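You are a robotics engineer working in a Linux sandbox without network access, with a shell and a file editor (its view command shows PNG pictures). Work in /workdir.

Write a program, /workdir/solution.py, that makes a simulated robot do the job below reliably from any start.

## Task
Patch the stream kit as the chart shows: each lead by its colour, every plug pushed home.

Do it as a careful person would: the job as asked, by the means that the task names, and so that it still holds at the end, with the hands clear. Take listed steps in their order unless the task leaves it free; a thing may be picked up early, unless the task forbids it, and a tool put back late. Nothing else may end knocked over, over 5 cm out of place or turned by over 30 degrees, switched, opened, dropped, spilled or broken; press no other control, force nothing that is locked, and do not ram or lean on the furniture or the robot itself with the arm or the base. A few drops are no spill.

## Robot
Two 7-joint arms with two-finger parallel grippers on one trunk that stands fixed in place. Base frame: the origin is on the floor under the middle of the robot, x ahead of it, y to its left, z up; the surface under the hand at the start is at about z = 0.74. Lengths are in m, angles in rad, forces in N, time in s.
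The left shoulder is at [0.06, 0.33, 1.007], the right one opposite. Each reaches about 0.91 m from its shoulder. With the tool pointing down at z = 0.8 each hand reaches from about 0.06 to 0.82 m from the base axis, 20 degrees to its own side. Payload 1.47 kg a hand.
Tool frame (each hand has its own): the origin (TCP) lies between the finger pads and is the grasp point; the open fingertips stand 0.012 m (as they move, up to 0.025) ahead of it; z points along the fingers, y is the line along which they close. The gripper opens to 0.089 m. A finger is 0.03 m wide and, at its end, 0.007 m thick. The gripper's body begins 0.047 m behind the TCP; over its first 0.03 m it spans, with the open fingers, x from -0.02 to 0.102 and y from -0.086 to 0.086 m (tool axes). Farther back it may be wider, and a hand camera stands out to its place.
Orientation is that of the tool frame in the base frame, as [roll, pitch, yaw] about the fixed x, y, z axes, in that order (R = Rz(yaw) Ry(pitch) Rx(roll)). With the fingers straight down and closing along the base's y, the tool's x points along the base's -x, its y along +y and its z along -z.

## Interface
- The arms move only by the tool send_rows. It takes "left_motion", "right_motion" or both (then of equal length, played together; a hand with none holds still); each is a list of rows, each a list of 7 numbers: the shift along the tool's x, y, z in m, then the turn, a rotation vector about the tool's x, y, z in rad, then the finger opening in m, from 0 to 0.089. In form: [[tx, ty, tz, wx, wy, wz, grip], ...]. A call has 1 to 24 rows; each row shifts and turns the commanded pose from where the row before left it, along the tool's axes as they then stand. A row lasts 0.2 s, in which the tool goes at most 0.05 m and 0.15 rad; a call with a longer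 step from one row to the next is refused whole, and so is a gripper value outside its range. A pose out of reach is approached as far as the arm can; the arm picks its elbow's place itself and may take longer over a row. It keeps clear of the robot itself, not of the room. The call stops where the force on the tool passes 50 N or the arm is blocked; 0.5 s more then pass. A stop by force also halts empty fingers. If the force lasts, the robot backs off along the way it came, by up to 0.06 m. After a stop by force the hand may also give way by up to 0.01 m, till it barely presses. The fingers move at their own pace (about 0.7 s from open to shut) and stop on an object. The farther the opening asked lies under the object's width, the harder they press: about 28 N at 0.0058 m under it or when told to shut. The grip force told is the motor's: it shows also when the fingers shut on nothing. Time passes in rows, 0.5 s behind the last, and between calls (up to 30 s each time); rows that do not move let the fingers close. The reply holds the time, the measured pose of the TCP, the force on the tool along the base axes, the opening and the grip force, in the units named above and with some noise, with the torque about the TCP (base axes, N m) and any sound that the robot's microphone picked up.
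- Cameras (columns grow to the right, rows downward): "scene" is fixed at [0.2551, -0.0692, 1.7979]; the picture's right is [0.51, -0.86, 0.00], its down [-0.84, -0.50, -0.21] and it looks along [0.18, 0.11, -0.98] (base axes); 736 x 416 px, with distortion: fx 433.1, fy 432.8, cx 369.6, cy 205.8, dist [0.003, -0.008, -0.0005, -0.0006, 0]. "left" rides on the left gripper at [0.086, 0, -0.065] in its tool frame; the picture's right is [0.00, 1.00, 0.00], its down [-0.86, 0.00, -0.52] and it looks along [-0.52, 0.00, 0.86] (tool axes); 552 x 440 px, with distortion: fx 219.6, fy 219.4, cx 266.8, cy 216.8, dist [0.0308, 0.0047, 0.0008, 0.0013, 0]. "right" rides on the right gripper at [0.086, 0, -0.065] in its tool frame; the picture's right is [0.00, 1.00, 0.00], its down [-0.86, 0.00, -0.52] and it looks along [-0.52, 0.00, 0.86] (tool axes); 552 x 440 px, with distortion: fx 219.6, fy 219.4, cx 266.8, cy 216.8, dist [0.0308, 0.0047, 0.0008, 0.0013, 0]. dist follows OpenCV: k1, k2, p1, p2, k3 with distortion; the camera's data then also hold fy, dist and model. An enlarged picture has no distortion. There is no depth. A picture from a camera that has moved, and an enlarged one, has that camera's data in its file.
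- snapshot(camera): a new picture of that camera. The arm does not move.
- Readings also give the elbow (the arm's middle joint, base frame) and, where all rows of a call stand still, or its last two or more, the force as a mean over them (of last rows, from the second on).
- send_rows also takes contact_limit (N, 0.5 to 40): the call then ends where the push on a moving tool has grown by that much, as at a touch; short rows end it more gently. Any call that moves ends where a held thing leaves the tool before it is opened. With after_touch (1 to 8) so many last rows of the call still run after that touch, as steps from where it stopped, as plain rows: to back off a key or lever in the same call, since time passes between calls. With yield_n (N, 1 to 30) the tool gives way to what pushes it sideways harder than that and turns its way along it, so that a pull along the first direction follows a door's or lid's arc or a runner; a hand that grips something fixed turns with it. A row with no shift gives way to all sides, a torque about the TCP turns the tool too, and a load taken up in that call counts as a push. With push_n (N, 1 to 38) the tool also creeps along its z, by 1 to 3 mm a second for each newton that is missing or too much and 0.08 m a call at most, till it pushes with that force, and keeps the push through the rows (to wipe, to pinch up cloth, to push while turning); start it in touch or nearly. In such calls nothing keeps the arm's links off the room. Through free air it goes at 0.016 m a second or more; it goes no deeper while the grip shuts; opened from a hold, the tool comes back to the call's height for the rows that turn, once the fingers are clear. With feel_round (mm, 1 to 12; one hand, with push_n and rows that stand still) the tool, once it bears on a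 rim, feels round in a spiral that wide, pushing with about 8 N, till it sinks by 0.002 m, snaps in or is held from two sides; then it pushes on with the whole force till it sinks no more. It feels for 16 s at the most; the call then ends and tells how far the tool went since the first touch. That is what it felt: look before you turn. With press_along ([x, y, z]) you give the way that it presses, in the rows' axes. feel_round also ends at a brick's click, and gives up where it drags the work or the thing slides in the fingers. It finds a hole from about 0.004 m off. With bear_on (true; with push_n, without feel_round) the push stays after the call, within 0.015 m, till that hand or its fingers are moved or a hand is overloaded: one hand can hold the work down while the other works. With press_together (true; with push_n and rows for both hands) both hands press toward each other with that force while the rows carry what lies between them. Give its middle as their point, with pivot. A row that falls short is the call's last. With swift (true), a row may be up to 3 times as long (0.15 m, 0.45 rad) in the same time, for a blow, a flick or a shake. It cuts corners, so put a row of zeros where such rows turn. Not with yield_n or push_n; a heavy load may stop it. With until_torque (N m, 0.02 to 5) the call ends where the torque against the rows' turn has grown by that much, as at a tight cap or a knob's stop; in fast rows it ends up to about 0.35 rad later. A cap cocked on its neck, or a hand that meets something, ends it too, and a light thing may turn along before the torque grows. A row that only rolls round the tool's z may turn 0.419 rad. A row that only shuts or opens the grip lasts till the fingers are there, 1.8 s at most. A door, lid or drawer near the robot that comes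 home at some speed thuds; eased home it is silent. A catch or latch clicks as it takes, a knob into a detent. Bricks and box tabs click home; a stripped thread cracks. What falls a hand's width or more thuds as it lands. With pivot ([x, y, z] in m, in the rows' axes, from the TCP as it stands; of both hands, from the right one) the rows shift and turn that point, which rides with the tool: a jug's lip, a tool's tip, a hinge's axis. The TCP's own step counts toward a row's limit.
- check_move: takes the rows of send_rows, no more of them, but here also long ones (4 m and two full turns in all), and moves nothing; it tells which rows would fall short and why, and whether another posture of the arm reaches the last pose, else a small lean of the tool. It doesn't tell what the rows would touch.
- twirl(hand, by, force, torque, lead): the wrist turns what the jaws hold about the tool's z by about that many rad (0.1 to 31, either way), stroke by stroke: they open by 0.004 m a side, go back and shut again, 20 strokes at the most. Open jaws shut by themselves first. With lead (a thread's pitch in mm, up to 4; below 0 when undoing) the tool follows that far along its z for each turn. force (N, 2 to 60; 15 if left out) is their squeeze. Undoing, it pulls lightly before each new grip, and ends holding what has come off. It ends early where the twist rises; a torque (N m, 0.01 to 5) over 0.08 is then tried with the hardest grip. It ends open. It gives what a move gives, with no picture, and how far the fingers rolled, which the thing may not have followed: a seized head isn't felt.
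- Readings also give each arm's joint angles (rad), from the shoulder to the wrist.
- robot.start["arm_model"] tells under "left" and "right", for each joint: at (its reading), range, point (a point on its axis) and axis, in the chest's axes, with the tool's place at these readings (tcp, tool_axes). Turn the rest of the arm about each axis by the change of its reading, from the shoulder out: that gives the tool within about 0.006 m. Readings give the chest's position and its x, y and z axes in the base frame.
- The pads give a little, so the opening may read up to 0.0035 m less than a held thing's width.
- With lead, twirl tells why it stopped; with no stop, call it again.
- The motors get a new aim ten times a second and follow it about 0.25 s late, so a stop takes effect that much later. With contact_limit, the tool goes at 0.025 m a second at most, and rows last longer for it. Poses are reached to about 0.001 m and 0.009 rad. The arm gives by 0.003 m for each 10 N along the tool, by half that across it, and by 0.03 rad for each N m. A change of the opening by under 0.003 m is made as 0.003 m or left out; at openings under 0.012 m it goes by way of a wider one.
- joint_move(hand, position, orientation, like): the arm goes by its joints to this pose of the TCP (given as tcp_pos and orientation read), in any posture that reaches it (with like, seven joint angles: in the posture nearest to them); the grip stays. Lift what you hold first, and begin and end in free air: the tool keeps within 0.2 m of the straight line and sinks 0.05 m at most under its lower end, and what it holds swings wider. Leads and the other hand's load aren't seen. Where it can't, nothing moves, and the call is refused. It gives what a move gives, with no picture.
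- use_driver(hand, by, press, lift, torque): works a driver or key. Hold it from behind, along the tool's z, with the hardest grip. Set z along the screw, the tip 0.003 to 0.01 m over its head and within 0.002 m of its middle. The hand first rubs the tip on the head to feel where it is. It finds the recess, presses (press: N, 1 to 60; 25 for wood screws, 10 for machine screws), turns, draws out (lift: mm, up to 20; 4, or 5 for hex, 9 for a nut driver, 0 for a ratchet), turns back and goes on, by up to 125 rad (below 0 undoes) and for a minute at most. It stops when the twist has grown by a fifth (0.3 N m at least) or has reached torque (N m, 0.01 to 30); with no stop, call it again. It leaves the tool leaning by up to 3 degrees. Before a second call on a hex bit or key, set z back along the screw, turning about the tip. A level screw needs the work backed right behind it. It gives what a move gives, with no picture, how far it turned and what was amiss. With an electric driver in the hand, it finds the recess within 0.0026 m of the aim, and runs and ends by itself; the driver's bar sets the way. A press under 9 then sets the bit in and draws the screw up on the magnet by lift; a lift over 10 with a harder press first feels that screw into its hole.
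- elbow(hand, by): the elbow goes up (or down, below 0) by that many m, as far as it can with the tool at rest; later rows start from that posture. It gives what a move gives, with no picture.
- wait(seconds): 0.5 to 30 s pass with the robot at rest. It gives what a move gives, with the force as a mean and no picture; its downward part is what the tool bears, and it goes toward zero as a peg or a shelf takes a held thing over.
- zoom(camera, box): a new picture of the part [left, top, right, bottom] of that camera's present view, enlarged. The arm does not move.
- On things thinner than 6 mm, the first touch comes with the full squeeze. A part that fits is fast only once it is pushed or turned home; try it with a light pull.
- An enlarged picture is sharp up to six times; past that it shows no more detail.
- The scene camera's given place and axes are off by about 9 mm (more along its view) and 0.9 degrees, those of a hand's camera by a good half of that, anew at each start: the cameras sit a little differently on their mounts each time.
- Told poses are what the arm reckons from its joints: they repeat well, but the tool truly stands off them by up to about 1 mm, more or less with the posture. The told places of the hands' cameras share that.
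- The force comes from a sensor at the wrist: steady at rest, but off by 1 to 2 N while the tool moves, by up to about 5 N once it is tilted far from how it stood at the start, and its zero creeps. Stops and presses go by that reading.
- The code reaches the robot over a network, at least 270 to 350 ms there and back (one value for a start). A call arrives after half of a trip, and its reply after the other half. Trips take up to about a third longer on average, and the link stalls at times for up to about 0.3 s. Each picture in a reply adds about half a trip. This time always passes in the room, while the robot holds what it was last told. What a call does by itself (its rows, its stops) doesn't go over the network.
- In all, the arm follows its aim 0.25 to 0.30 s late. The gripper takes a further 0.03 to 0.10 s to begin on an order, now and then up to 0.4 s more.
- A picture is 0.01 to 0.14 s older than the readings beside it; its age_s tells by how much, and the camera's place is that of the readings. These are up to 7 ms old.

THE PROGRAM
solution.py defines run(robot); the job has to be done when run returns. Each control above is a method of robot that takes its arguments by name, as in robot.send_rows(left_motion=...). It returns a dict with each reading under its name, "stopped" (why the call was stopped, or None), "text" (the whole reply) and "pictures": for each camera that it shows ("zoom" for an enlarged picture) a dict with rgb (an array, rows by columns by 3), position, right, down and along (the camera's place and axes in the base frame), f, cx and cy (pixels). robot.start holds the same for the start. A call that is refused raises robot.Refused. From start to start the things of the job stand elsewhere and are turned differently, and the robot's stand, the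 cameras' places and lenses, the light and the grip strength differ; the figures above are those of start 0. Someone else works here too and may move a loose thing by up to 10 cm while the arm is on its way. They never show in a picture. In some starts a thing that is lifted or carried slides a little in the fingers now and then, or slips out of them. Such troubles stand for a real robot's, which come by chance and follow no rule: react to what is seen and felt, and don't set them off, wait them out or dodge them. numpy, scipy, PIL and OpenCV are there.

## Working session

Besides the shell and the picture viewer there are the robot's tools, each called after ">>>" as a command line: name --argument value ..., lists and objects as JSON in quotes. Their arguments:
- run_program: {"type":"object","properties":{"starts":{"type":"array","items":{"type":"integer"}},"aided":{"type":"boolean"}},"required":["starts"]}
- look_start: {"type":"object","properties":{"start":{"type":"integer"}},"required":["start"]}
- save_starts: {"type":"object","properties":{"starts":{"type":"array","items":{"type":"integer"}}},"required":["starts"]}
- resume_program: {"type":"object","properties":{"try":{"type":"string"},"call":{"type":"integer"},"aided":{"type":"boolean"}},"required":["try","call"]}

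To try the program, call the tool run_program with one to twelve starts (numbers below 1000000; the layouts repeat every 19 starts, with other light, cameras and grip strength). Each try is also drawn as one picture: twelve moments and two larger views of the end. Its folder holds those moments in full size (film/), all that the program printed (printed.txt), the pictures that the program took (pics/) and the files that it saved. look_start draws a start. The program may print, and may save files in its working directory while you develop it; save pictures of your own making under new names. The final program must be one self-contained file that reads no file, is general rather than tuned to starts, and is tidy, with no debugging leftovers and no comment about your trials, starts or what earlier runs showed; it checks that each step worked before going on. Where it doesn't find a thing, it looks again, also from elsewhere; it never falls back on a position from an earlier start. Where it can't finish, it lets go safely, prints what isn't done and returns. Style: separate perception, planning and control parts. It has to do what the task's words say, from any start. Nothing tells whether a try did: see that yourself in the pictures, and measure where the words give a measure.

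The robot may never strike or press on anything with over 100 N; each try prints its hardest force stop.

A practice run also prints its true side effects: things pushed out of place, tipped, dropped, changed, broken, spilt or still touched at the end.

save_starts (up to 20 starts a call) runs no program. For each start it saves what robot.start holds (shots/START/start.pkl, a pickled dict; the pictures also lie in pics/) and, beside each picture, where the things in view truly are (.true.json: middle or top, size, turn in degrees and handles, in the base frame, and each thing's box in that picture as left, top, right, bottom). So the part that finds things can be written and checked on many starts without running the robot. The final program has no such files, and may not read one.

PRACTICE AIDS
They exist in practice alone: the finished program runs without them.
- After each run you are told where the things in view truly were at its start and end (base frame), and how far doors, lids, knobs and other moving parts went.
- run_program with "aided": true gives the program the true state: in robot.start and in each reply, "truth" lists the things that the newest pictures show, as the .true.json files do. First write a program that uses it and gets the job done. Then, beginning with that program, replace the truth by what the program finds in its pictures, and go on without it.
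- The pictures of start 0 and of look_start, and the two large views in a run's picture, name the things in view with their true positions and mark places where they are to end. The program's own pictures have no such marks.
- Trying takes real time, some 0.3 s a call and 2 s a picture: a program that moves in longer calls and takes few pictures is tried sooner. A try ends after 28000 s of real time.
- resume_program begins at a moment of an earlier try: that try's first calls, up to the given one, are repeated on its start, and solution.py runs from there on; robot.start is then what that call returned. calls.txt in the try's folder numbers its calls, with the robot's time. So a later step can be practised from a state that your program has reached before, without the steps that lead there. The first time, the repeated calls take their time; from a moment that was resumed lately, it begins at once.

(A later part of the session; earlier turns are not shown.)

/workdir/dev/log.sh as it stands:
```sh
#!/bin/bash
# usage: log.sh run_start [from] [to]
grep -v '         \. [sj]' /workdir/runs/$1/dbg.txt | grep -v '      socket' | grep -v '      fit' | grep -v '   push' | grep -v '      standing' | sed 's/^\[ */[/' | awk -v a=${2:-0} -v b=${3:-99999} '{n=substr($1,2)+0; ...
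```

```bash
cd /workdir; dev/log.sh 022_start2 0 330
```

```text
[2    3.2]    detour
[5   10.8]    detour
[23   33.8] CAL right [ 0.4631 -0.1769  0.7866] -0.00235218358714604 [  1.8763   0.436    0.9265 -11.8288  -8.8499   2.3336] 0.15317047236139295 15
[36   51.7] CAL left [ 0.4615 -0.1772  0.7855] -0.0005417297884342837 [-1.3027  0.5259 11.1157  4.1395 -3.092   3.433 ] 0.09947511109211604 18
[36   51.7] ===== MODEM NET
[42   57.6]    REFUSED joint_move it found no way there; nothing moved
[44   60.4] SURVEY [ 0.2585 -0.2508  0.7516] [('green', [0.367, -0.151, 0.752], 88, 14, 0.87), ('green', [0.413, -0.152, 0.749], 85, 1, 0.8), ('purple', [0.236, -0.22, 0.749], 85, -1, 0.95), ('purple'
[44   60.4] PLAN right plug [ 0.2816 -0.2243  0.749 ] width 0.015 slack 0.0 open 0.033 angle 29 cost 0.16 0.72 [ 0.56 -1.4  -1.33  3.   -0.26  1.07 -1.43]
[48   72.5]    relook 0.96 moved [-0.1007 -1.034   0.0021] -0.7
[53   81.4]    held 0.64 False dtip [0.5 0.3 0.4] dang 0.2
[54   81.4]    carry 270 1.85
[60  109.1]    held 0.56 False dtip [1.2 0.3 1.6] dang 0.4
[60  109.1]    socket off [0. 0. 0.] 0 []
[62  113.5]    tip [-0.4 -0.1 -0.8] [-0.2  0.   0.1]
[64  115.5]    tip [-0.4 -0.1 -0.9] [-1.  -0.7  4.4]
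[64  115.5]    held 0.65 False dtip [ 0.   0.  -0.2] dang 0.1
[64  115.5]    resting [-0.4 -1.7  0. ]
[67  120.6]    tip [-0.2 -0.3  0.1] [-0.1 -0.1  0.1]
[69  122.6]    tip [-0.2 -0.3 -0. ] [-1.  -0.7  4.4]
[69  122.6]    held 0.7 False dtip [ 0.3  0.1 -0. ] dang 0.1
[69  122.6]    resting [-0.3 -0.9  0. ]
[72  127.6]    tip [ 0.1  0.3 -0. ] [0.2 0.7 0.2]
[74  142.3]    tip [ 0.1 -5.9 -3.6] [ 0.4 -0.1  0.4]
[74  142.3]    held 0.64 False dtip [-8.4  0.1  4. ] dang -16.6
[74  142.3]    resting [ 0.1 -2.8  0. ]
[77  147.7]    tip [ 0.6 -0.6  1.3] [-0.4 -0.1  0.2]
[79  157.9]    tip [-0.4 -1.6 -1.4] [0.  0.6 1. ]
[79  157.9]    held 0.63 False dtip [ 0.3 -0.1  1.4] dang 9.8
[79  157.9]    resting [-0.3 -4.8  0. ]
[86  189.8] SETBACK the plug did not find the socket's mouth
[86  189.8] ===== MODEM NET
[91  193.9]    REFUSED joint_move it found no way there; nothing moved
[93  196.8] SURVEY [ 0.2638 -0.2665  0.7516] [('green', [0.411, -0.155, 0.755], 96, 27, 0.74), ('green', [0.365, -0.154, 0.761], 99, 55, 0.68), ('purple', [0.245, -0.247, 0.749], 122, 0, 0.96), ('purp
[93  196.8] PLAN right plug [ 0.2451 -0.2469  0.7488] width 0.015 slack 0.0 open 0.027 angle 30 cost 0.26 0.84 [ 1.07 -1.22 -1.4   2.63 -0.19  1.47 -1.76]
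[97  206.5]    relook 0.96 moved [-0.1672 -0.3729 -0.0083] 0.0
[102  215.2]    held 0.61 False dtip [-0.5  0.2 -0.3] dang -0.3
[103  215.2]          . check right hand would fall short: row 5, 6, 7, 8 (row 5: joint 2, 7 at its end (1 is at the shoulder); short by 0.043 m and 0.611 rad; another posture of the arm reaches the l
[108  236.2] SETBACK the arm cannot bring the plug to its socket like this
[108  236.2] ===== MODEM NET
[113  240.5]    REFUSED joint_move it found no way there; nothing moved
[115  243.4] SURVEY [ 0.2651 -0.2696  0.7516] [('green', [0.412, -0.155, 0.754], 92, 23, 0.65), ('green', [0.367, -0.151, 0.753], 89, 21, 0.6), ('purple', [0.283, -0.227, 0.749], 71, -1, 0.96), ('purp
[115  243.4] PLAN right plug [ 0.2452 -0.2465  0.7488] width 0.015 slack 0.0 open 0.033 angle 30 cost 2.34 2.96 [ 1.02 -1.21 -1.38  2.66 -0.18  1.46 -1.78]
[119  254.2]    relook 0.96 moved [-0.2832 -0.6279 -0.0197] -0.4
[124  263.6]    held 0.63 False dtip [-2.2  0.4  0.7] dang -5.6
[125  263.6]          . check right hand would fall short: row 5, 6, 7, 8 (row 5: joint 2, 7 at its end (1 is at the shoulder); short by 0.039 m and 0.559 rad; another posture of the arm reaches the l
[130  284.4] SETBACK the arm cannot bring the plug to its socket like this
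[130  284.4] ===== MODEM NET
[135  288.5]    REFUSED joint_move it found no way there; nothing moved
[137  292.2] SURVEY [ 0.2645 -0.2832  0.7516] [('purple', [0.245, -0.246, 0.749], 116, 0, 0.96), ('purple', [0.286, -0.232, 0.749], 65, -1, 0.96)]
[137  292.2] PLAN right lay [ 0.2856 -0.232   0.749 ] width 0.015 slack 0.0 open 0.033 angle 65 cost 0.14 2.51 [ 0.72 -0.4  -0.09  2.52 -0.25  1.43 -0.41]
[141  305.7]    relook 0.79 moved [ 2.3991  2.778  -0.0027] -2.3
[149  329.6] ===== MODEM NET
[154  333.3]    REFUSED joint_move it found no way there; nothing moved
[156  336.2] SURVEY [ 0.2716 -0.2536  0.7516] [('green', [0.412, -0.153, 0.751], 88, 10, 0.88), ('green', [0.366, -0.151, 0.754], 89, 27, 0.87), ('purple', [0.304, -0.206, 0.749], 71, -1, 0.95), ('pur
[156  336.2] PLAN right plug [ 0.3036 -0.2059  0.7488] width 0.015 slack 0.0 open 0.038 angle 29 cost 0.92 1.32 [ 0.73 -1.34 -1.34  2.97 -0.25  0.94 -1.41]
[160  346.1]    relook 0.96 moved [ 0.5197 -0.9124 -0.0101] -0.0
[165  355.0]    held 0.61 False dtip [ 0.7 -0.2  0.7] dang 0.1
[166  355.0]    carry 270 1.58
[172  382.6]    held 0.55 False dtip [ 0.1  0.4 -0.3] dang 0.1
[172  382.6]    socket off [-0.007  -0.8952 -1.499 ] 1 []
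[174  386.9]    tip [0.8 0.3 0.9] [0.1 0.1 0.5]
[176  388.9]    tip [0.9 0.3 1. ] [-1.1  0.7  5.2]
[176  388.9]    held 0.59 False dtip [0.5 0.2 0.1] dang 0.1
[176  388.9]    resting [0.6 1.3 0. ]
[179  394.1]    tip [ 0.2 -1.1 -2.2] [-0.1 -0.2  0.2]
[181  396.2]    tip [ 0.3 -1.1 -3.2] [-1.1 -1.   4.3]
[181  396.2]    held 0.53 False dtip [-0.1  0.3 -0.4] dang -0.0
[181  396.2]    resting [-0.1 -6.7  0. ]
[184  401.3]    tip [ 1.  -0.   1.6] [-0.1 -0.1  0.4]
[186  416.8]    tip [-0.5 -6.5 -1.8] [-0.8 -0.7  0.9]
[186  416.8]    held 0.59 False dtip [-4.7 -0.6  3.3] dang -3.1
[186  416.8]    resting [ 0.  -5.7  0. ]
[189  421.8]    tip [ 0.3 -0.   3.7] [-0.2  0.5  0.2]
[191  435.1]    tip [ 0.4 -5.2 -0.3] [0.3 0.1 0. ]
[191  435.1]    held 0.6 False dtip [-8.4  0.5  6.4] dang -11.3
[191  435.1]    resting [0.1 1.1 0. ]
[198  466.9] SETBACK the plug did not find the socket's mouth
[198  466.9] ===== MODEM NET
[203  470.8]    REFUSED joint_move it found no way there; nothing moved
[204  470.8]    REFUSED joint_move it found no way there; nothing moved
[206  473.9] SURVEY [ 0.3022 -0.2385  0.7516] [('green', [0.368, -0.147, 0.749], 86, -1, 0.91), ('green', [0.414, -0.15, 0.749], 85, -1, 0.9), ('purple', [0.308, -0.211, 0.749], 30, 1, 0.9)]
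[206  473.9] PLAN right lay [ 0.308  -0.2106  0.7489] width 0.015 slack 0.0 open 0.033 angle 64 cost 0.14 2.62 [ 0.26 -0.23  0.19  2.36  0.01  1.46 -0.08]
[210  487.1]    relook 0.75 moved [4.8472 1.7374 0.0026] -0.8
[216  503.5] SETBACK the fingers did not close on the plug
[216  503.5] ===== MODEM NET
[221  508.8]    REFUSED joint_move it found no way there; nothing moved
[222  508.8]    REFUSED joint_move it found no way there; nothing moved
[224  511.8] SURVEY [ 0.3037 -0.2384  0.7516] [('green', [0.414, -0.151, 0.749], 86, -1, 0.92), ('green', [0.368, -0.148, 0.749], 86, -1, 0.91), ('purple', [0.308, -0.212, 0.749], 30, 0, 0.9)]
[224  511.8] PLAN left lay [ 0.3077 -0.2116  0.7489] width 0.015 slack 0.0 open 0.033 angle 64 cost 0.14 3.31 [ 1.34  0.54 -0.04  1.44 -0.43  1.31  1.97]
[229  528.6]    relook 0.95 moved [-1.1593 -0.4592  0.002 ] 0.2
[235  545.1] SETBACK the fingers did not close on the plug
[235  545.1] ===== SCREEN IN
[244  558.5] SURVEY [ 0.3904 -0.1729  0.7516] [('green', [0.414, -0.15, 0.749], 86, 0, 0.92), ('green', [0.368, -0.146, 0.749], 86, 0, 0.91), ('purple', [0.307, -0.212, 0.749], 30, -2, 0.92)]
[244  558.5] PLAN right plug [ 0.3676 -0.1464  0.7486] width 0.015 slack 0.0 open 0.033 angle 44 cost 2.99 3.36 [ 0.21 -0.44 -0.11  2.73  0.97  0.96 -2.03]
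[248  571.8]    relook 0.92 moved [ 1.4687 -0.0686  0.0043] 0.3
[253  580.6]    held 0.67 False dtip [ 0.1  1.9 -0.1] dang -0.0
[254  580.6]    carry 112 0.23
[260  603.5]    held 0.55 False dtip [ 0.   0.2 -0. ] dang -0.2
[260  603.5]    socket off [ 0.0594  0.4537 -0.6245] 1 []
[262  608.0]    tip [ 0.3  0.2 -7.5] [ 0.2  0.1 -0.1]
[272  626.5]    JUDGE SCREEN IN 0.92 -1.9
[274  633.8] ===== ENCODER NET
[279  638.5]    REFUSED joint_move it found no way there; nothing moved
[281  641.5] SURVEY [ 0.3084 -0.2363  0.7516] [('green', [0.424, -0.154, 0.749], 96, 0, 0.92), ('purple', [0.308, -0.211, 0.749], 29, 1, 0.9)]
[281  641.5] PLAN left plug [ 0.3085 -0.2114  0.7491] width 0.015 slack 0.0 open 0.038 angle 31 cost 1.22 2.98 [ 1.64  0.6  -0.17  1.58 -0.96  1.37  2.15]
[283  644.9]    REFUSED joint_move it found no way there; nothing moved
[283  644.9] PLAN left plug [ 0.3085 -0.2114  0.7491] width 0.015 slack 0.0 open 0.033 angle 31 cost 2.43 4.16 [ 1.83  0.87 -0.52  1.23 -0.58  1.54  2.04]
[284  644.9]    REFUSED joint_move it found no way there; nothing moved
[284  644.9] PLAN left plug [ 0.3085 -0.2114  0.7491] width 0.015 slack 0.0 open 0.038 angle 31 cost 2.82 4.59 [ 1.68  0.61 -0.22  1.58 -0.93  1.35  2.14]
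[285  644.9]    REFUSED joint_move it found no way there; nothing moved
[295  660.3] SETBACK no plug could be taken
[295  660.3] ===== ENCODER NET
[301  668.1]    REFUSED joint_move it found no way there; nothing moved
[303  670.9] SURVEY [ 0.3058 -0.2376  0.7516] [('green', [0.424, -0.154, 0.749], 96, -1, 0.92), ('purple', [0.308, -0.212, 0.75], 29, 1, 0.9)]
[303  670.9] PLAN left plug [ 0.3083 -0.2115  0.7495] width 0.015 slack 0.0 open 0.038 angle 31 cost 1.24 2.95 [ 1.67  0.6  -0.2   1.57 -0.94  1.37  2.14]
[305  673.9]    REFUSED joint_move it found no way there; nothing moved
[305  673.9] PLAN left plug [ 0.3083 -0.2115  0.7495] width 0.015 slack 0.0 open 0.033 angle 31 cost 2.46 4.14 [ 1.82  0.87 -0.52  1.23 -0.58  1.55  2.05]
[306  673.9]    REFUSED joint_move it found no way there; nothing moved
[306  673.9] PLAN left plug [ 0.3083 -0.2115  0.7495] width 0.015 slack 0.0 open 0.038 angle 31 cost 2.84 4.56 [ 1.71  0.62 -0.26  1.58 -0.91  1.34  2.13]
[307  673.9]    REFUSED joint_move it found no way there; nothing moved
[317  687.6] SETBACK no plug could be taken
[317  687.6] ===== ENCODER NET
[323  694.6]    REFUSED joint_move it found no way there; nothing moved
[325  697.3] SURVEY [ 0.3061 -0.2377  0.7516] [('green', [0.424, -0.154, 0.749], 96, -1, 0.92), ('purple', [0.308, -0.212, 0.749], 29, 0, 0.9)]
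[325  697.3] PLAN left plug [ 0.308  -0.2116  0.7489] width 0.015 slack 0.0 open 0.038 angle 30 cost 1.31 2.91 [ 1.64  0.6  -0.16  1.58 -0.96  1.37  2.15]
[327  699.9]    REFUSED joint_move it found no way there; nothing moved
[327  699.9] PLAN left plug [ 0.308  -0.2116  0.7489] width 0.015 slack 0.0 open 0.033 angle 30 cost 2.52 4.08 [ 1.83  0.87 -0.52  1.24 -0.58  1.54  2.05]
[328  699.9]    REFUSED joint_move it found no way there; nothing moved
[328  699.9] PLAN left plug [ 0.308  -0.2116  0.7489] width 0.015 slack 0.0 open 0.038 angle 30 cost 2.91 4.51 [ 1.68  0.61 -0.22  1.58 -0.93  1.35  2.14]
[329  699.9]    REFUSED joint_move it found no way there; nothing moved
```

```bash
cd /workdir; W=170 dev/log.sh 022_start3 0 1200 | grep -v 'relook\|socket off\|REFUSED' | head -230
```

```text
[2    3.4]    detour
[5   11.4]    detour
[29   45.3] CAL right [ 0.5624 -0.0275  0.7853] -0.00045227681037409437 [-0.5531  1.8989 -1.4952  3.9291  3.3014  1.6113] 0.06290096200221572 14
[42   64.6] CAL left [ 0.5626 -0.0283  0.7851] 0.0004514404390371666 [-1.6579 -0.7493  0.1001 -2.7404  1.8744  9.2327] 0.08607371872533266 17
[42   64.6] ===== MODEM NET
[51   81.1] SURVEY [ 0.3609 -0.1583  0.7503] [('purple', [0.339, -0.138, 0.748], 107, 1, 0.96), ('purple', [0.383, -0.125, 0.748], 107, 0, 0.96)]
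[51   81.1] PLAN right plug [ 0.3835 -0.1246  0.7479] width 0.015 slack 0.0 open 0.038 angle 30 cost 0.87 1.53 [ 1.8  -1.07 -1.59  2.29 -0.06  1.13 -1.71]
[60  102.0]    held 0.67 False dtip [ 1.3 -0.2  1.7] dang 0.2
[61  102.0]          . check right hand would fall short: row 5, 6, 7, 8 (row 5: joint 2, 7 at its end (1 is at the shoulder); short by 0.032 m and 0.559 rad; another pos
[66  123.0] SETBACK the arm cannot bring the plug to its socket like this
[66  123.0] ===== MODEM NET
[74  133.3] SURVEY [ 0.3631 -0.1591  0.7503] [('purple', [0.34, -0.136, 0.748], 121, 0, 0.96), ('purple', [0.381, -0.123, 0.748], 124, 1, 0.96)]
[74  133.3] PLAN right plug [ 0.3403 -0.1361  0.748 ] width 0.015 slack 0.0 open 0.038 angle 30 cost 1.11 1.33 [ 1.86 -1.11 -1.59  2.24 -0.12  1.34 -1.78]
[83  152.7]    held 0.64 False dtip [0.5 0.1 0.6] dang 0.2
[84  152.7]          . check right hand would fall short: row 4, 5, 6, 7 (row 4: joint 2, 7 at its end (1 is at the shoulder); short by 0.042 m and 0.559 rad; another pos
[89  173.8] SETBACK the arm cannot bring the plug to its socket like this
[89  173.8] ===== MODEM NET
[97  184.3] SURVEY [ 0.3566 -0.1446  0.7503] [('purple', [0.338, -0.135, 0.748], 131, 2, 0.96), ('purple', [0.372, -0.102, 0.748], 125, 2, 0.96)]
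[97  184.3] PLAN right plug [ 0.3724 -0.1024  0.7479] width 0.015 slack 0.0 open 0.033 angle 32 cost 0.17 0.87 [ 1.88 -1.07 -1.6   2.28 -0.05  1.12 -1.72]
[106  203.3]    held 0.68 False dtip [0.1 0.7 0.1] dang 0.1
[107  203.3]          . check right hand would fall short: row 5, 6, 7, 8 (row 5: joint 2, 7 at its end (1 is at the shoulder); short by 0.033 m and 0.541 rad; another po
[112  225.1] SETBACK the arm cannot bring the plug to its socket like this
[112  225.1] ===== MODEM NET
[120  235.4] SURVEY [ 0.3595 -0.1488  0.7503] [('purple', [0.338, -0.135, 0.748], 131, 1, 0.96), ('purple', [0.374, -0.103, 0.748], 126, 1, 0.96)]
[120  235.4] PLAN right plug [ 0.3738 -0.1025  0.7479] width 0.015 slack 0.0 open 0.033 angle 31 cost 2.07 2.32 [ 1.89 -1.09 -1.6   2.26 -0.08  1.14 -1.7 ]
[129  254.4]    held 0.66 False dtip [0.9 0.7 1.4] dang 0.1
[130  254.4]          . check right hand would fall short: row 5, 6, 7, 8 (row 5: joint 2, 7 at its end (1 is at the shoulder); short by 0.032 m and 0.524 rad; another po
[135  275.4] SETBACK the arm cannot bring the plug to its socket like this
[135  275.4] ===== MODEM NET
[143  285.0] SURVEY [ 0.3605 -0.1491  0.7503] [('purple', [0.338, -0.135, 0.749], 132, 0, 0.96), ('purple', [0.373, -0.101, 0.749], 127, 0, 0.96)]
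[143  285.0] PLAN right plug [ 0.338  -0.1354  0.749 ] width 0.015 slack 0.0 open 0.033 angle 30 cost 2.1 2.67 [ 1.79 -1.01 -1.58  2.31 -0.02  1.26 -1.83]
[152  303.6]    held 0.65 False dtip [-3.6  0.4  2.1] dang -5.5
[153  303.6]          . check right hand would fall short: row 4, 5, 6, 7 (row 4: joint 2, 7 at its end (1 is at the shoulder); short by 0.04 m and 0.524 rad; another pos
[158  325.5] SETBACK the arm cannot bring the plug to its socket like this
[158  325.5] ===== MODEM NET
[166  335.1] SURVEY [ 0.3577 -0.1458  0.7503] [('purple', [0.337, -0.134, 0.748], 128, 1, 0.96), ('purple', [0.372, -0.099, 0.748], 123, 0, 0.96)]
[166  335.1] PLAN left lay [ 0.3724 -0.0995  0.7476] width 0.015 slack 0.0 open 0.033 angle -90 cost 0.0 2.88 [ 0.42  0.28  0.58  1.86 -0.18  1.05  0.06]
[179  375.2] ===== MODEM NET
[188  391.2] SURVEY [ 0.3623 -0.1479  0.7503] [('purple', [0.336, -0.134, 0.748], 127, 1, 0.97), ('purple', [0.382, -0.098, 0.748], 125, 1, 0.96)]
[188  391.2] PLAN right lay [ 0.3816 -0.0983  0.7479] width 0.015 slack 0.0 open 0.033 angle 64 cost 0.14 2.68 [ 0.27 -0.15  0.57  2.32 -0.41  1.08 -1.14]
[200  428.4] ===== SCREEN IN
[208  438.7] SURVEY [ 0.4827 -0.0099  0.7503] [('green', [0.46, 0.02, 0.748], 85, 0, 0.93), ('green', [0.506, 0.015, 0.747], 84, 0, 0.93), ('purple', [0.383, -0.099, 0.74
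[208  438.7] PLAN right plug [0.4602 0.0195 0.7475] width 0.015 slack 0.0 open 0.033 angle 30 cost 1.11 1.65 [ 0.19  0.06  0.25  2.35  1.55  0.83 -2.26]
[217  457.6]    held 0.71 False dtip [-0.3 -0.5  0.3] dang -0.3
[218  457.6]    carry 112 0.15
[224  482.2]    held 0.59 False dtip [ 0.1 -0.1 -0.1] dang -0.0
[226  486.5]    tip [ 0.5 -0.7 -7.1] [ 0.  -0.5 -0.1]
[234  500.9]    JUDGE SCREEN IN 0.85 -0.2
[236  508.9] ===== ENCODER NET
[244  518.2] SURVEY [ 0.3594 -0.1415  0.7503] [('purple', [0.336, -0.134, 0.748], 128, 1, 0.96), ('purple', [0.381, -0.097, 0.748], 123, 1, 0.96)]
[244  518.2] PLAN right plug [ 0.3813 -0.0969  0.7476] width 0.015 slack 0.0 open 0.038 angle 38 cost 1.48 1.93 [ 0.35 -0.08 -0.22  2.42  0.95  1.25 -2.3 ]
[253  536.4]    held 0.81 False dtip [0.6 0.5 1.1] dang -0.1
[254  536.4]    carry 90 0.0
[259  555.9]    held 0.56 False dtip [ 0.4 -0.4  0.2] dang -0.0
[261  560.5]    tip [-0.1 -0.4 -4.6] [ 0.1 -0.4  0. ]
[263  562.6]    tip [-0.  -0.3 -4.8] [-1.9 -1.3  5.4]
[263  562.6]    held 0.54 False dtip [-0.3  0.2 -0.3] dang -0.1
[263  562.6]    resting [ 0.1 11.7  0. ]
[266  567.7]    tip [ 0.2 -0.1  0.3] [-0.1 -0.2  0.6]
[268  569.8]    tip [ 0.3 -0.1  0.2] [-1.  -0.8  5.6]
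[268  569.8]    held 0.56 False dtip [ 3.3  0.3 -2.3] dang 11.8
[268  569.8]    resting [0.6 3.7 0. ]
[271  575.1]    tip [ 0.1  0.1 -1.7] [-0.4 -0.1  0.7]
[273  592.6]    tip [ 0.1  5.4 -7.1] [ 1.6 -2.5  4.7]
[282  611.3]    rock 38 [-5.  -2.2  2.8] False
[283  613.1]    rock 38 [-4.  -0.7  3.2] False
[288  620.5]    JUDGE ENCODER NET 0.92 6.9
[290  624.4] ===== ENCODER NET
[302  653.0]    rock 38 [-6.2 -2.3 37.5] False
[303  656.9]    rock 38 [-5.  -2.7 40. ] False
[308  665.4]    JUDGE ENCODER NET 0.93 5.1
[310  671.6] ===== ENCODER NET
[323  702.3]    rock 38 [-4.9 -3.  37.5] False
[324  706.1]    rock 38 [-3.8 -2.6 37.3] True
[329  714.2]    JUDGE ENCODER NET 0.92 -0.0
[331  720.5] ===== ENCODER IN
[339  730.3] SURVEY [0.3723 0.1362 0.7503] [('yellow', [0.351, 0.169, 0.747], 72, 0, 0.92), ('yellow', [0.394, 0.154, 0.747], 71, 0, 0.92), ('green', [0.522, 0.006, 0.748
[339  730.3] PLAN left plug [0.3941 0.1543 0.7474] width 0.015 slack 0.0 open 0.033 angle 30 cost 0.24 0.67 [-0.87 -1.18  1.6   2.16  0.18  1.3   1.69]
[349  755.0]    held 0.63 False dtip [0.4 1.3 0.8] dang -0.2
[350  755.0]    carry 95 0.36
[356  781.3]    held 0.61 False dtip [ 0.3 -0.5  0.2] dang 0.0
[358  785.8]    tip [-0.  -0.1 -6.6] [0.4 0.3 0.2]
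[367  802.2]    JUDGE ENCODER IN 0.89 -0.6
[369  809.4] ===== SWITCHER VIEW
[375  815.9] SURVEY [ 0.5217 -0.0173  0.7501] [('yellow', [0.411, 0.084, 0.747], 114, 0, 0.87), ('green', [0.522, 0.004, 0.747], 97, 1, 0.94)]
[388  837.3] SETBACK no plug could be taken
[388  837.3] ===== SWITCHER VIEW
[396  850.4] SURVEY [ 0.522  -0.0166  0.7503] [('yellow', [0.411, 0.086, 0.749], 113, 6, 0.85), ('yellow', [0.489, -0.125, 0.781], -131, -60, 0.48), ('green', [0.522, 0.0
[410  876.5] SETBACK no plug could be taken
[410  876.5] ===== SWITCHER VIEW
[418  888.6] SURVEY [ 0.5222 -0.0164  0.7503] [('yellow', [0.411, 0.086, 0.748], 113, 4, 0.88), ('yellow', [0.481, -0.126, 0.752], -99, 24, 0.46), ('green', [0.522, 0.005
[418  888.6] PLAN left lay [0.5351 0.0061 0.7476] width 0.0046 slack 0.088 open 0.033 angle -90 cost 9.7 12.58 [ 0.63  0.65  0.17  1.25 -0.11  1.25 -1.22]
[426  917.2] SETBACK a finger landed on something
[426  917.2] ===== SWITCHER VIEW
[432  927.2] SURVEY [ 0.5218 -0.0167  0.7501] [('yellow', [0.419, 0.075, 0.747], 105, 1, 0.92), ('green', [0.522, 0.004, 0.747], 97, 0, 0.93), ('purple', [0.327, -0.107, 
[445  948.4] SETBACK no plug could be taken
[445  948.4] ===== SWITCHER VIEW
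[453  959.9] SURVEY [ 0.5226 -0.019   0.7503] [('yellow', [0.419, 0.077, 0.747], 105, 0, 0.92), ('green', [0.522, 0.006, 0.748], 97, 0, 0.89), ('purple', [0.325, -0.107, 
[453  959.9] PLAN left lay [0.5342 0.0064 0.7456] width 0.0046 slack 0.088 open 0.033 angle -90 cost 15.62 18.46 [ 0.53  0.66  0.32  1.25 -0.2   1.26 -1.16]
[463  986.8]    HOOKED [-0.2 -1.3  1.2]
[466  997.0] SETBACK the fingers did not close on the plug
[466  997.0] ===== SWITCHER VIEW
[472 1005.8] SURVEY [ 0.5222 -0.0254  0.7501] [('yellow', [0.419, 0.075, 0.747], 106, 0, 0.9), ('green', [0.523, -0.004, 0.748], 96, 0, 0.9), ('purple', [0.325, -0.107, 0
[485 1025.0] SETBACK no plug could be taken
[485 1025.0] ===== SWITCHER VIEW
[493 1035.1] SURVEY [ 0.5233 -0.0312  0.7503] [('yellow', [0.42, 0.076, 0.748], 105, 5, 0.79), ('yellow', [0.425, 0.067, 0.759], -133, -52, 0.42), ('green', [0.523, -0.00
[493 1035.1] PLAN left lay [ 0.5375 -0.0013  0.748 ] width 0.0046 slack 0.088 open 0.033 angle -90 cost 15.96 18.87 [ 0.54  0.65  0.33  1.28 -0.21  1.25 -1.19]
[501 1062.9] SETBACK a finger landed on something
[501 1062.9] ===== SWITCHER PGM
[509 1075.2] SURVEY [0.4175 0.0537 0.7501] [('yellow', [0.419, 0.076, 0.747], 105, 1, 0.92), ('green', [0.523, -0.004, 0.747], 97, -1, 0.92)]
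[509 1075.2] PLAN left plug [0.4185 0.0763 0.7474] width 0.015 slack 0.0 open 0.033 angle 31 cost 1.57 1.96 [ 0.93  0.78 -0.09  1.21 -0.4   2.1   2.65]
[518 1093.5]    held 0.61 False dtip [0.7 0.7 0.4] dang 0.1
[519 1093.5]    carry 95 0.0
[524 1111.8]    held 0.53 False dtip [ 6.9  0.2 -3.9] dang 8.5
[526 1115.9]    tip [-0.1  0.3 -0.5] [ 0.5 -0.4  0.9]
[528 1118.0]    tip [ 0.   0.2 -0.6] [-1.8  0.4  6.4]
[528 1118.0]    held 0.63 False dtip [ 0.1 -0.2  0.3] dang -0.2
[528 1118.0]    resting [-0.3  2.   0. ]
[531 1123.1]    tip [ 0.5  0.1 -0. ] [0. 0. 1.]
[533 1125.2]    tip [ 0.5  0.  -0. ] [-1.6  0.7  6.2]
[533 1125.2]    held 0.68 False dtip [ 0.6 -0.4  0.5] dang 0.2
[533 1125.2]    resting [-0.1  1.9  0. ]
[536 1130.2]    tip [ 0.4 -0.6 -0.2] [0.2 0.  1.1]
[538 1147.7]    tip [ 3.4  2.2 -3.5] [-2.1  2.3  6.8]
[538 1147.7]    held 0.56 False dtip [-18.3  -0.3  10.4] dang -18.8
[538 1147.7]    resting [  3.9 -18.6   0. ]
[541 1153.3]    tip [-0.5 -0.5 -6.8] [ 1.2 -1.2  0.2]
[549 1167.6]    JUDGE SWITCHER PGM 0.91 -1.0
[551 1174.7] ===== SWITCHER IN 3
[559 1186.1] SURVEY [0.4399 0.4982 0.7501] [('blue', [0.48, 0.545, 0.747], 118, 0, 0.91), ('blue', [0.439, 0.523, 0.747], 118, 0, 0.91)]
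[559 1186.1] PLAN left plug [0.4391 0.5235 0.7473] width 0.015 slack 0.0 open 0.033 angle 37 cost 0.42 0.52 [-0.09  0.19  0.07  2.09 -0.81  1.46  2.39]
[568 1205.7]    held 0.66 False dtip [0.3 0.6 0.6] dang -0.3
[569 1205.7]    carry 95 0.02
[575 1236.1]    held 0.54 False dtip [ 0.6 -0.2  0.4] dang 0.1
[577 1240.4]    tip [ 0.1  0.1 -6.9] [0.2 0.  0.3]
[587 1258.9]    JUDGE SWITCHER IN 3 0.86 -1.7
[589 1266.0] ===== SWITCHER IN 2
[597 1274.6] SURVEY [0.4648 0.2467 0.7501] [('red', [0.442, 0.278, 0.747], 85, 0, 0.93), ('red', [0.488, 0.277, 0.747], 84, 0, 0.93)]
[597 1274.6] PLAN left plug [0.4419 0.278  0.7474] width 0.015 slack 0.0 open 0.033 angle 30 cost 0.77 0.9 [-1.16 -1.12  1.6   2.24  0.11  1.18  1.7 ]
[606 1294.4]    held 0.68 False dtip [0.8 0.8 0.9] dang 0.0
[607 1294.4]    carry 95 0.0
[612 1312.7]    held 0.52 False dtip [ 0.1 -0.4  0.6] dang -0.1
[614 1317.0]    tip [-0.  -0.  -7.1] [-0.2 -0.2 -0.2]
[625 1337.5]    JUDGE SWITCHER IN 2 0.91 -0.2
[627 1344.6] ===== CROWD CAM OUT
[635 1355.3] SURVEY [0.5282 0.4052 0.7501] [('red', [0.503, 0.28, 0.751], 100, -11, 0.89), ('blue', [0.527, 0.439, 0.747], 88, 0, 0.83)]
[635 1355.3] PLAN left lay [0.5318 0.4396 0.7506] width 0.0046 slack 0.088 open 0.033 angle 90 cost 2.14 4.89 [-0.17  0.04  0.17  2.11 -0.01  0.99  1.16]
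[642 1373.2]    lay stopped
[647 1386.2] ===== CROWD CAM OUT
[655 1395.4] SURVEY [0.5251 0.4028 0.7501] [('red', [0.489, 0.278, 0.751], 106, -8, 0.89), ('blue', [0.525, 0.435, 0.747], 88, 0, 0.84)]
[655 1395.4] PLAN left lay [0.5483 0.4328 0.7462] width 0.0046 slack 0.088 open 0.033 angle -64 cost 3.14 5.33 [-0.25  0.25  0.1   1.83  0.3   1.39 -2.43]
[664 1427.7] SETBACK the fingers did not close on the plug
[664 1427.7] ===== CROWD CAM OUT
[672 1440.2] SURVEY [0.5246 0.4009 0.7501] [('red', [0.488, 0.277, 0.751], 106, -9, 0.91), ('blue', [0.525, 0.433, 0.747], 90, 1, 0.84)]
[672 1440.2] PLAN left lay [0.5539 0.4301 0.745 ] width 0.0046 slack 0.088 open 0.027 angle -64 cost 5.47 7.65 [-0.25  0.26  0.11  1.81  0.28  1.41 -2.48]
[679 1461.7]    lay stopped
[684 1474.5] ===== CROWD CAM OUT
[692 1486.8] SURVEY [0.5241 0.4021 0.7501] [('red', [0.48, 0.276, 0.751], 109, -9, 0.89), ('blue', [0.525, 0.434, 0.747], 87, 1, 0.83)]
[692 1486.8] PLAN left lay [0.5753 0.4199 0.7449] width 0.0046 slack 0.12 open 0.019 angle 64 cost 3.25 5.49 [-0.41 -0.13  0.65  2.34 -0.48  0.85  1.63]
[703 1533.0] ===== CROWD CAM OUT
[711 1542.1] SURVEY [0.4378 0.3583 0.7501] [('red', [0.46, 0.261, 0.75], 125, -8, 0.91), ('blue', [0.437, 0.39, 0.747], 92, 0, 0.92)]
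[711 1542.1] PLAN left plug [0.4373 0.3904 0.7473] width 0.015 slack 0.0 open 0.033 angle 30 cost 0.09 0.27 [-1.31 -1.01  1.56  2.39 -0.03  1.02  1.74]
[720 1562.0]    held 0.65 False dtip [0.  1.1 0.3] dang -0.3
[721 1562.0]    carry 95 0.0
[726 1579.1]    held 0.59 False dtip [ 0.4 -0.4  0.6] dang -0.1
[728 1583.4]    tip [-0.1 -0.1 -6.2] [ 0.2 -0.2  0.1]
[738 1602.1]    JUDGE CROWD CAM OUT 0.9 -0.9
[740 1609.2] ===== STAGE CAM OUT
[748 1618.1] SURVEY [0.4612 0.2345 0.7501] [('red', [0.46, 0.261, 0.75], 125, -7, 0.91)]
[748 1618.1] PLAN left plug [0.4601 0.2609 0.7496] width 0.015 slack 0.0 open 0.033 angle 45 cost 1.17 1.42 [ 0.25  0.29  0.16  1.81 -0.37  1.64  2.69]
[757 1637.1]    held 0.59 False dtip [-0.4  2.6 -0.2] dang -0.2
[758 1637.1]    carry 95 0.2
[764 1661.2]    held 0.57 False dtip [0.6 0.1 0.9] dang -0.1
[766 1665.6]    tip [ 0.3  0.2 -7.4] [ 0.5 -0.1  0. ]
[774 1679.9]    JUDGE STAGE CAM OUT 0.9 0.1
[778 1689.7]    JUDGE STAGE CAM OUT 0.77 -1.2
[780 1691.9]    JUDGE CROWD CAM OUT 0.83 -2.3
[782 1694.1]    JUDGE SWITCHER IN 2 0.85 -1.9
[784 1696.0]    JUDGE SWITCHER IN 3 0.86 -2.6
[786 1698.7]    JUDGE SWITCHER PGM 0.85 -2.4
[794 1709.3]    JUDGE ENCODER IN 0.83 -1.1
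[796 1711.9]    JUDGE ENCODER NET 0.82 -2.1
[799 1717.4]    JUDGE SCREEN IN 0.85 -1.2
[805 1727.0] ===== MODEM NET
[813 1738.5] SURVEY [ 0.3229 -0.1321  0.7503] [('purple', [0.316, -0.104, 0.748], 153, 1, 0.96)]
[813 1738.5] PLAN right plug [ 0.3155 -0.1037  0.7477] width 0.015 slack 0.0 open 0.033 angle 38 cost 0.29 0.93 [ 2.11 -1.05 -1.57  2.15 -0.19  1.44 -1.82]
[822 1759.1]    held 0.76 False dtip [0.4 0.5 0.2] dang 0.1
[823 1759.1]          . check right hand would fall short: row 4, 5, 6, 7 (row 4: joint 2, 7 at its end (1 is at the shoulder); short by 0.047 m and 0.524 rad; another po
[828 1780.5] SETBACK the arm cannot bring the plug to its socket like this
[828 1780.5] ===== MODEM NET
[836 1789.8] SURVEY [ 0.3184 -0.1298  0.7503] [('purple', [0.315, -0.103, 0.748], 153, 2, 0.96)]
[836 1789.8] PLAN left lay [ 0.3148 -0.1031  0.7484] width 0.015 slack 0.0 open 0.033 angle -88 cost 0.0 2.97 [ 0.49  0.18  0.58  1.98 -0.11  1.02  0.65]
[849 1830.2] ===== MODEM NET
[858 1842.9] SURVEY [ 0.3302 -0.1307  0.7503] [('purple', [0.324, -0.102, 0.748], 145, 2, 0.96)]
[858 1842.9] PLAN right lay [ 0.3239 -0.1016  0.7482] width 0.015 slack 0.0 open 0.033 angle 62 cost 0.14 2.69 [ 0.16 -0.53  0.77  2.59 -0.11  0.91 -1.61]
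[870 1879.5] ===== MODEM NET
[874 1883.6]    detour
[880 1893.5] SURVEY [ 0.3166 -0.1202  0.7503] [('purple', [0.321, -0.098, 0.748], 150, 2, 0.96)]
[880 1893.5] PLAN right plug [ 0.3215 -0.0983  0.748 ] width 0.015 slack 0.0 open 0.033 angle 39 cost 2.35 3.24 [ 2.1  -1.05 -1.57  2.16 -0.18  1.41 -1.8 ]
[889 1915.9]    held 0.81 False dtip [-0.6  0.3 -0.6] dang 0.0
[890 1915.9]          . check right hand would fall short: row 4, 5, 6, 7 (row 4: joint 2, 7 at its end (1 is at the shoulder); short by 0.046 m and 0.524 rad; another po
[895 1936.9] SETBACK the arm cannot bring the plug to its socket like this
[895 1936.9] ===== MODEM NET
[903 1946.6] SURVEY [ 0.3277 -0.1254  0.7503] [('purple', [0.323, -0.098, 0.748], 150, 3, 0.97)]
[903 1946.6] PLAN left lay [ 0.3229 -0.0979  0.7484] width 0.00985 slack 0.0 open 0.028 angle -87 cost 0.6 3.53 [ 0.4   0.07  0.67  2.1  -0.05  0.99  0.56]
[916 1985.6] ===== MODEM NET
[922 1994.1] SURVEY [ 0.3511 -0.1147  0.7501] [('purple', [0.346, -0.084, 0.748], 131, 3, 0.97)]
[922 1994.1] PLAN right plug [ 0.3462 -0.0836  0.748 ] width 0.015 slack 0.0 open 0.033 angle 33 cost 0.04 0.34 [ 1.94 -1.08 -1.59  2.29 -0.07  1.14 -1.72]
[932 2016.5]    held 0.67 False dtip [-0.4  0.7 -0.3] dang -0.0
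[933 2016.5]          . check right hand would fall short: row 4, 5, 6, 7 (row 4: joint 2, 7 at its end (1 is at the shoulder); short by 0.036 m and 0.506 rad; another po
[938 2037.5] SETBACK the arm cannot bring the plug to its socket like this
[938 2037.5] ===== MODEM NET
[946 2046.9] SURVEY [ 0.3528 -0.1145  0.7503] [('purple', [0.347, -0.083, 0.748], 130, 1, 0.96)]
[946 2046.9] PLAN right plug [ 0.3474 -0.0829  0.7481] width 0.015 slack 0.0 open 0.033 angle 31 cost 2.04 2.32 [ 1.94 -1.05 -1.59  2.29 -0.03  1.14 -1.74]
[955 2065.5]    held 0.67 False dtip [0.1 0.6 0.1] dang 0.1
[956 2065.5]          . check right hand would fall short: row 4, 5, 6, 7 (row 4: joint 2, 7 at its end (1 is at the shoulder); short by 0.036 m and 0.506 rad; another po
[961 2086.8] SETBACK the arm cannot bring the plug to its socket like this
[961 2086.8] ===== SWITCHER VIEW
[969 2097.7] SURVEY [ 0.5237 -0.0351  0.7503] [('green', [0.522, -0.004, 0.749], 96, -3, 0.81), ('purple', [0.348, -0.082, 0.749], 131, 3, 0.85)]
[969 2097.7] PLAN right lay [ 0.5393 -0.003   0.7479] width 0.0046 slack 0.088 open 0.033 angle -90 cost 15.7 18.44 [ 0.49  0.19 -0.06  1.92  0.01  1.02  2.49]
[976 2122.8]    lay stopped
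[981 2136.7] ===== SWITCHER VIEW
[989 2149.8] SURVEY [ 0.522  -0.0388  0.7503] [('green', [0.521, -0.012, 0.748], 97, 0, 0.86), ('purple', [0.341, -0.072, 0.748], 140, 1, 0.78)]
[989 2149.8] PLAN right lay [ 0.5213 -0.0121  0.7475] width 0.00635 slack 0.0 open 0.013 angle -90 cost 1.58 4.33 [ 0.57  0.39  0.1   1.64 -0.04  1.11  2.13]
[1001 2191.9] ===== SWITCHER VIEW
[1009 2204.5] SURVEY [ 0.4476 -0.0286  0.7503] [('green', [0.445, 0.0, 0.748], 123, 0, 0.79), ('purple', [0.34, -0.072, 0.747], 140, 0, 0.94)]
[1009 2204.5] PLAN right lay [0.458  0.0083 0.7533] width 0.0046 slack 0.064 open 0.025 angle 90 cost 2.34 5.03 [ 0.47  0.14  0.07  1.99 -0.01  1.02 -1.38]
[1020 2248.3] ===== SWITCHER VIEW
[1028 2257.5] SURVEY [ 0.4136 -0.0523  0.7503] [('green', [0.413, -0.026, 0.747], 129, 0, 0.93), ('purple', [0.354, -0.077, 0.748], 138, 1, 0.95)]
[1028 2257.5] PLAN right plug [ 0.4125 -0.026   0.7475] width 0.015 slack 0.0 open 0.038 angle 31 cost 1.2 2.78 [ 0.26  0.17 -0.02  2.2   1.07  1.32 -2.35]
```

```bash
cd /workdir; W=150 dev/log.sh 022_start4 0 1200 | grep -v 'relook\|socket off\|REFUSED\|SURVEY' | head -130
```

```text
[2    3.4]    detour
[5   11.0]    detour
[23   39.7] CAL right [ 0.462  -0.1785  0.7827] -0.002318248769158457 [-4.786  -1.9381  0.3932 -2.0409  6.4895 -0.6683] 0.1316413732759673 14
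[36   60.0] CAL left [ 0.4627 -0.1785  0.7847] 0.00018673676550439014 [ 2.014  -2.2107  4.4276 -3.2582  1.3458  0.1765] 0.03438812583336929 18
[36   60.0] ===== MODEM NET
[44   70.4] PLAN right plug [ 0.279  -0.2427  0.7459] width 0.015 slack 0.0 open 0.033 angle 27 cost 0.28 1.42 [-0.08 -1.01 -0.7   3.1   0.5   1.17 -1
[53   90.6]    held 0.66 False dtip [ 1.5  0.5 -0.4] dang 6.2
[54   90.6]          . check right hand would fall short: row 2, 3, 4, 5, 6 (row 2: the arm would meet the robot's body; short by 0.034 m and 0.576 ra
[59  112.0] SETBACK the arm cannot bring the plug to its socket like this
[59  112.0] ===== MODEM NET
[66  118.7] PLAN right plug [ 0.2353 -0.2285  0.7456] width 0.015 slack 0.0 open 0.038 angle 31 cost 0.84 2.14 [ 0.17 -1.1  -0.97  3.05  0.18  1.29 -1
[75  137.4]    held 0.67 False dtip [ 0.3 -0.2 -0.1] dang 0.2
[76  137.4]    carry 270 1.92
[82  166.7]    held 0.63 False dtip [ 0.2  0.2 -0.4] dang 0.1
[84  171.3]    tip [ 0.1  0.1 -4.8] [ 0.3 -0.5 -2.5]
[86  173.4]    tip [ 0.4 -0.1 -7.5] [-2.9  0.3  6.3]
[93  186.2]    JUDGE MODEM NET 0.92 0.0
[95  193.6] ===== SCREEN IN
[103  206.4] PLAN right plug [ 0.361  -0.0729  0.7449] width 0.015 slack 0.0 open 0.033 angle 37 cost 2.79 3.19 [ 0.15 -0.26  0.09  2.63  1.2   1.04 -
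[112  229.8]    held 0.76 False dtip [0.1 1.  0.6] dang -0.2
[113  229.8]    carry 112 0.12
[119  256.3]    held 0.71 False dtip [-0.1  0.5 -0.2] dang -0.0
[121  260.6]    tip [-0.1 -0.4 -7.5] [-0.1 -0.5 -0.2]
[130  277.1]    JUDGE SCREEN IN 0.92 -0.5
[132  284.5] ===== ENCODER NET
[140  293.3] PLAN right plug [ 0.3271 -0.2628  0.7453] width 0.015 slack 0.0 open 0.033 angle 30 cost 0.11 0.26 [ 1.05 -1.26 -1.46  2.59 -0.23  1.23 -
[149  310.9]    held 0.64 True dtip [ 0.2  0.1 -0.1] dang -0.0
[150  310.9]    carry 180 3.01
[156  330.4]    held 0.61 True dtip [ 0.1  0.5 -0.4] dang 0.2
[158  334.9]    tip [ 0.9  0.1 -3.1] [ 0.6 -0.6  0.6]
[160  337.0]    tip [ 0.7  0.2 -3.7] [-1.1 -1.4  5.2]
[160  337.0]    held 0.47 True dtip [ 0.3 -0.2  0. ] dang -0.0
[160  337.0]    resting [-8.1 -0.3  0. ]
[163  342.2]    tip [0.3 0.3 1.1] [-0.4 -0.3  0.6]
[165  344.2]    tip [0.5 0.1 0.9] [-2.1 -0.1  7. ]
[165  344.2]    held 0.58 True dtip [-6.5  0.3  4.5] dang -5.1
[165  344.2]    resting [9.3 0.4 0. ]
[168  349.5]    tip [-0.3 -0.4 -0.6] [-0.2 -0.6  1. ]
[170  361.4]    tip [ 2.8 -0.4 -6.5] [ 0.4 -1.2  0.2]
[179  378.7]    JUDGE ENCODER NET 0.83 1.5
[181  385.9] ===== ENCODER IN
[189  396.4] PLAN right plug [0.3047 0.068  0.7449] width 0.015 slack 0.0 open 0.033 angle 31 cost 0.13 0.8 [ 1.02 -0.17 -0.28  2.61  1.65  0.74 -2.31
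[198  416.7]    held 0.66 False dtip [-0.3  0.5  0.1] dang -0.2
[199  416.7]    carry 95 0.13
[205  445.0]    held 0.61 False dtip [ 0.  -0.1  0.1] dang -0.2
[207  449.3]    tip [ 0.1 -0.7 -6.8] [0.5 0.2 0.2]
[216  465.8]    JUDGE ENCODER IN 0.89 0.1
[218  473.1] ===== SWITCHER VIEW
[226  482.1] PLAN right lay [ 0.4201 -0.0782  0.7741] width 0.0046 slack 0.032 open 0.025 angle 64 cost 1.71 4.2 [ 0.52  0.01  0.18  2.09 -0.42  1.29 
[237  524.4] ===== SWITCHER VIEW
[244  530.7] PLAN right plug [ 0.259  -0.1451  0.7467] width 0.015 slack 0.0 open 0.033 angle 38 cost 0.31 0.72 [ 1.89 -1.26 -1.44  2.36 -0.33  1.51 -
[253  549.7]    held 0.63 False dtip [-0.2 -0.2  0.2] dang -0.1
[254  549.7]    carry 95 0.1
[260  571.7]    held 0.59 False dtip [-0.4 -0.2  0.1] dang -0.2
[262  576.0]    tip [ 0.2 -0.2 -7.1] [-0.2 -0.4  0. ]
[271  592.8]    JUDGE SWITCHER VIEW 0.9 1.6
[273  600.3] ===== SWITCHER PGM
[281  611.5] PLAN right plug [ 0.3386 -0.0745  0.7449] width 0.015 slack 0.0 open 0.033 angle 37 cost 0.28 0.86 [ 0.42 -0.33 -0.16  2.69  1.12  1.   -
[290  630.5]    held 0.72 False dtip [-0.5 -0.4 -0. ] dang -0.2
[291  630.5]    carry 95 0.04
[296  647.9]    held 0.55 False dtip [ 0.   0.9 -0.6] dang 0.2
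[298  652.1]    tip [-0.4 -0.6 -1.4] [ 0.  -0.6  0.4]
[300  654.1]    tip [-0.5 -0.7 -1.4] [-1.1 -1.8  5. ]
[300  654.1]    held 0.67 False dtip [0.1 0.1 0. ] dang -0.1
[300  654.1]    resting [-0.8  2.5  0. ]
[303  659.5]    tip [-0.2  0.5 -6.8] [ 0.5  0.2 -0.1]
[313  678.0]    JUDGE SWITCHER PGM 0.88 -1.3
[315  685.5] ===== SWITCHER IN 3
[326  700.2] PLAN left plug [0.334  0.41   0.7471] width 0.015 slack 0.0 open 0.033 angle 37 cost 0.28 1.23 [ 0.34 -0.82  0.1   3.03 -0.98  1.13  2.05
[335  722.1]    held 0.67 False dtip [0.2 0.5 0. ] dang -0.1
[336  722.1]    carry 95 0.77
[342  754.7]    held 0.64 False dtip [0.2 0.  0.4] dang -0.2
[344  759.0]    tip [-0.6  0.4 -6.5] [1.7 0.3 0.4]
[354  777.5]    JUDGE SWITCHER IN 3 0.86 -0.2
[356  784.7] ===== SWITCHER IN 2
[364  793.8] PLAN right lay [0.354  0.1957 0.7476] width 0.00635 slack 0.0 open 0.024 angle 88 cost 0.7 3.68 [ 0.96  0.56  0.2   1.4  -0.11  1.19 -0.9
[377  837.6] ===== SWITCHER IN 2
[386  852.3] PLAN left plug [0.3036 0.1415 0.7471] width 0.015 slack 0.0 open 0.033 angle 45 cost 0.65 1.11 [-1.25 -1.14  1.53  1.88  0.53  2.02  2.22
[395  872.4]    held 0.68 False dtip [0.1 0.9 0.7] dang -0.4
[396  872.4]    carry 95 0.12
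[401  892.2]    held 0.55 False dtip [1.2 0.6 0.9] dang 0.2
[403  896.5]    tip [ 0.7 -1.  -6.7] [-2.1 -1.1 -0.3]
[412  913.0]    JUDGE SWITCHER IN 2 0.91 0.1
[414  920.2] ===== CROWD CAM OUT
[422  931.2] PLAN left plug [0.3937 0.1389 0.7469] width 0.015 slack 0.0 open 0.038 angle 44 cost 2.79 3.14 [-0.94 -0.91  1.59  2.11  0.16  1.34  1.81
[431  953.4]    held 0.67 False dtip [0.9 1.7 0.7] dang -0.0
[432  953.4]    carry 95 0.08
[437  972.5]    held 0.51 False dtip [ 0.1 -0.5  0.7] dang -0.2
[439  976.8]    tip [ 0.2  0.  -7.1] [-0.3 -0.6  0.3]
[450  997.5]    JUDGE CROWD CAM OUT 0.89 0.1
[452 1004.7] ===== STAGE CAM OUT
[460 1015.5] PLAN right lay [0.4147 0.1528 0.747 ] width 0.00635 slack 0.0 open 0.024 angle 90 cost 1.88 4.96 [ 0.86  0.55  0.17  1.41 -0.09  1.19 -0.
[471 1048.5] SETBACK the fingers did not close on the plug
[471 1048.5] ===== STAGE CAM OUT
[479 1058.2] PLAN right lay [0.4151 0.1526 0.745 ] width 0.00635 slack 0.0 open 0.024 angle 90 cost 3.96 7.04 [ 0.86  0.55  0.16  1.41 -0.09  1.19 -0.
[491 1095.6] ===== STAGE CAM OUT
[500 1107.9] PLAN left plug [0.3332 0.1802 0.7469] width 0.015 slack 0.0 open 0.033 angle 44 cost 1.15 1.35 [-1.2  -1.07  1.54  1.97  0.4   1.82  2.07
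[509 1127.7]    held 0.72 False dtip [0.4 0.2 0. ] dang -0.1
[510 1127.7]    carry 95 0.13
[516 1149.6]    held 0.64 False dtip [1.  0.8 1.1] dang -0.0
[518 1153.8]    tip [ 0.2  0.1 -2.7] [-0.3  0.2  0. ]
[520 1155.9]    tip [ 0.4 -0.  -8.2] [-0.3 -1.2  0.2]
[531 1177.0]    JUDGE STAGE CAM OUT 0.9 -0.8
[535 1186.6]    JUDGE STAGE CAM OUT 0.77 -1.4
[537 1188.7]    JUDGE CROWD CAM OUT 0.77 -1.9
[539 1190.9]    JUDGE SWITCHER IN 2 0.84 -0.7
[541 1192.7]    JUDGE SWITCHER IN 3 0.86 -1.9
[543 1194.9]    JUDGE SWITCHER PGM 0.84 -2.1
[545 1196.7]    JUDGE SWITCHER VIEW 0.73 -1.6
[548 1203.4]    JUDGE ENCODER IN 0.84 -0.3
[550 1205.2]    JUDGE ENCODER NET 0.85 0.7
[552 1207.2]    JUDGE SCREEN IN 0.86 -1.7
[554 1209.1]    JUDGE MODEM NET 0.79 -1.5
```

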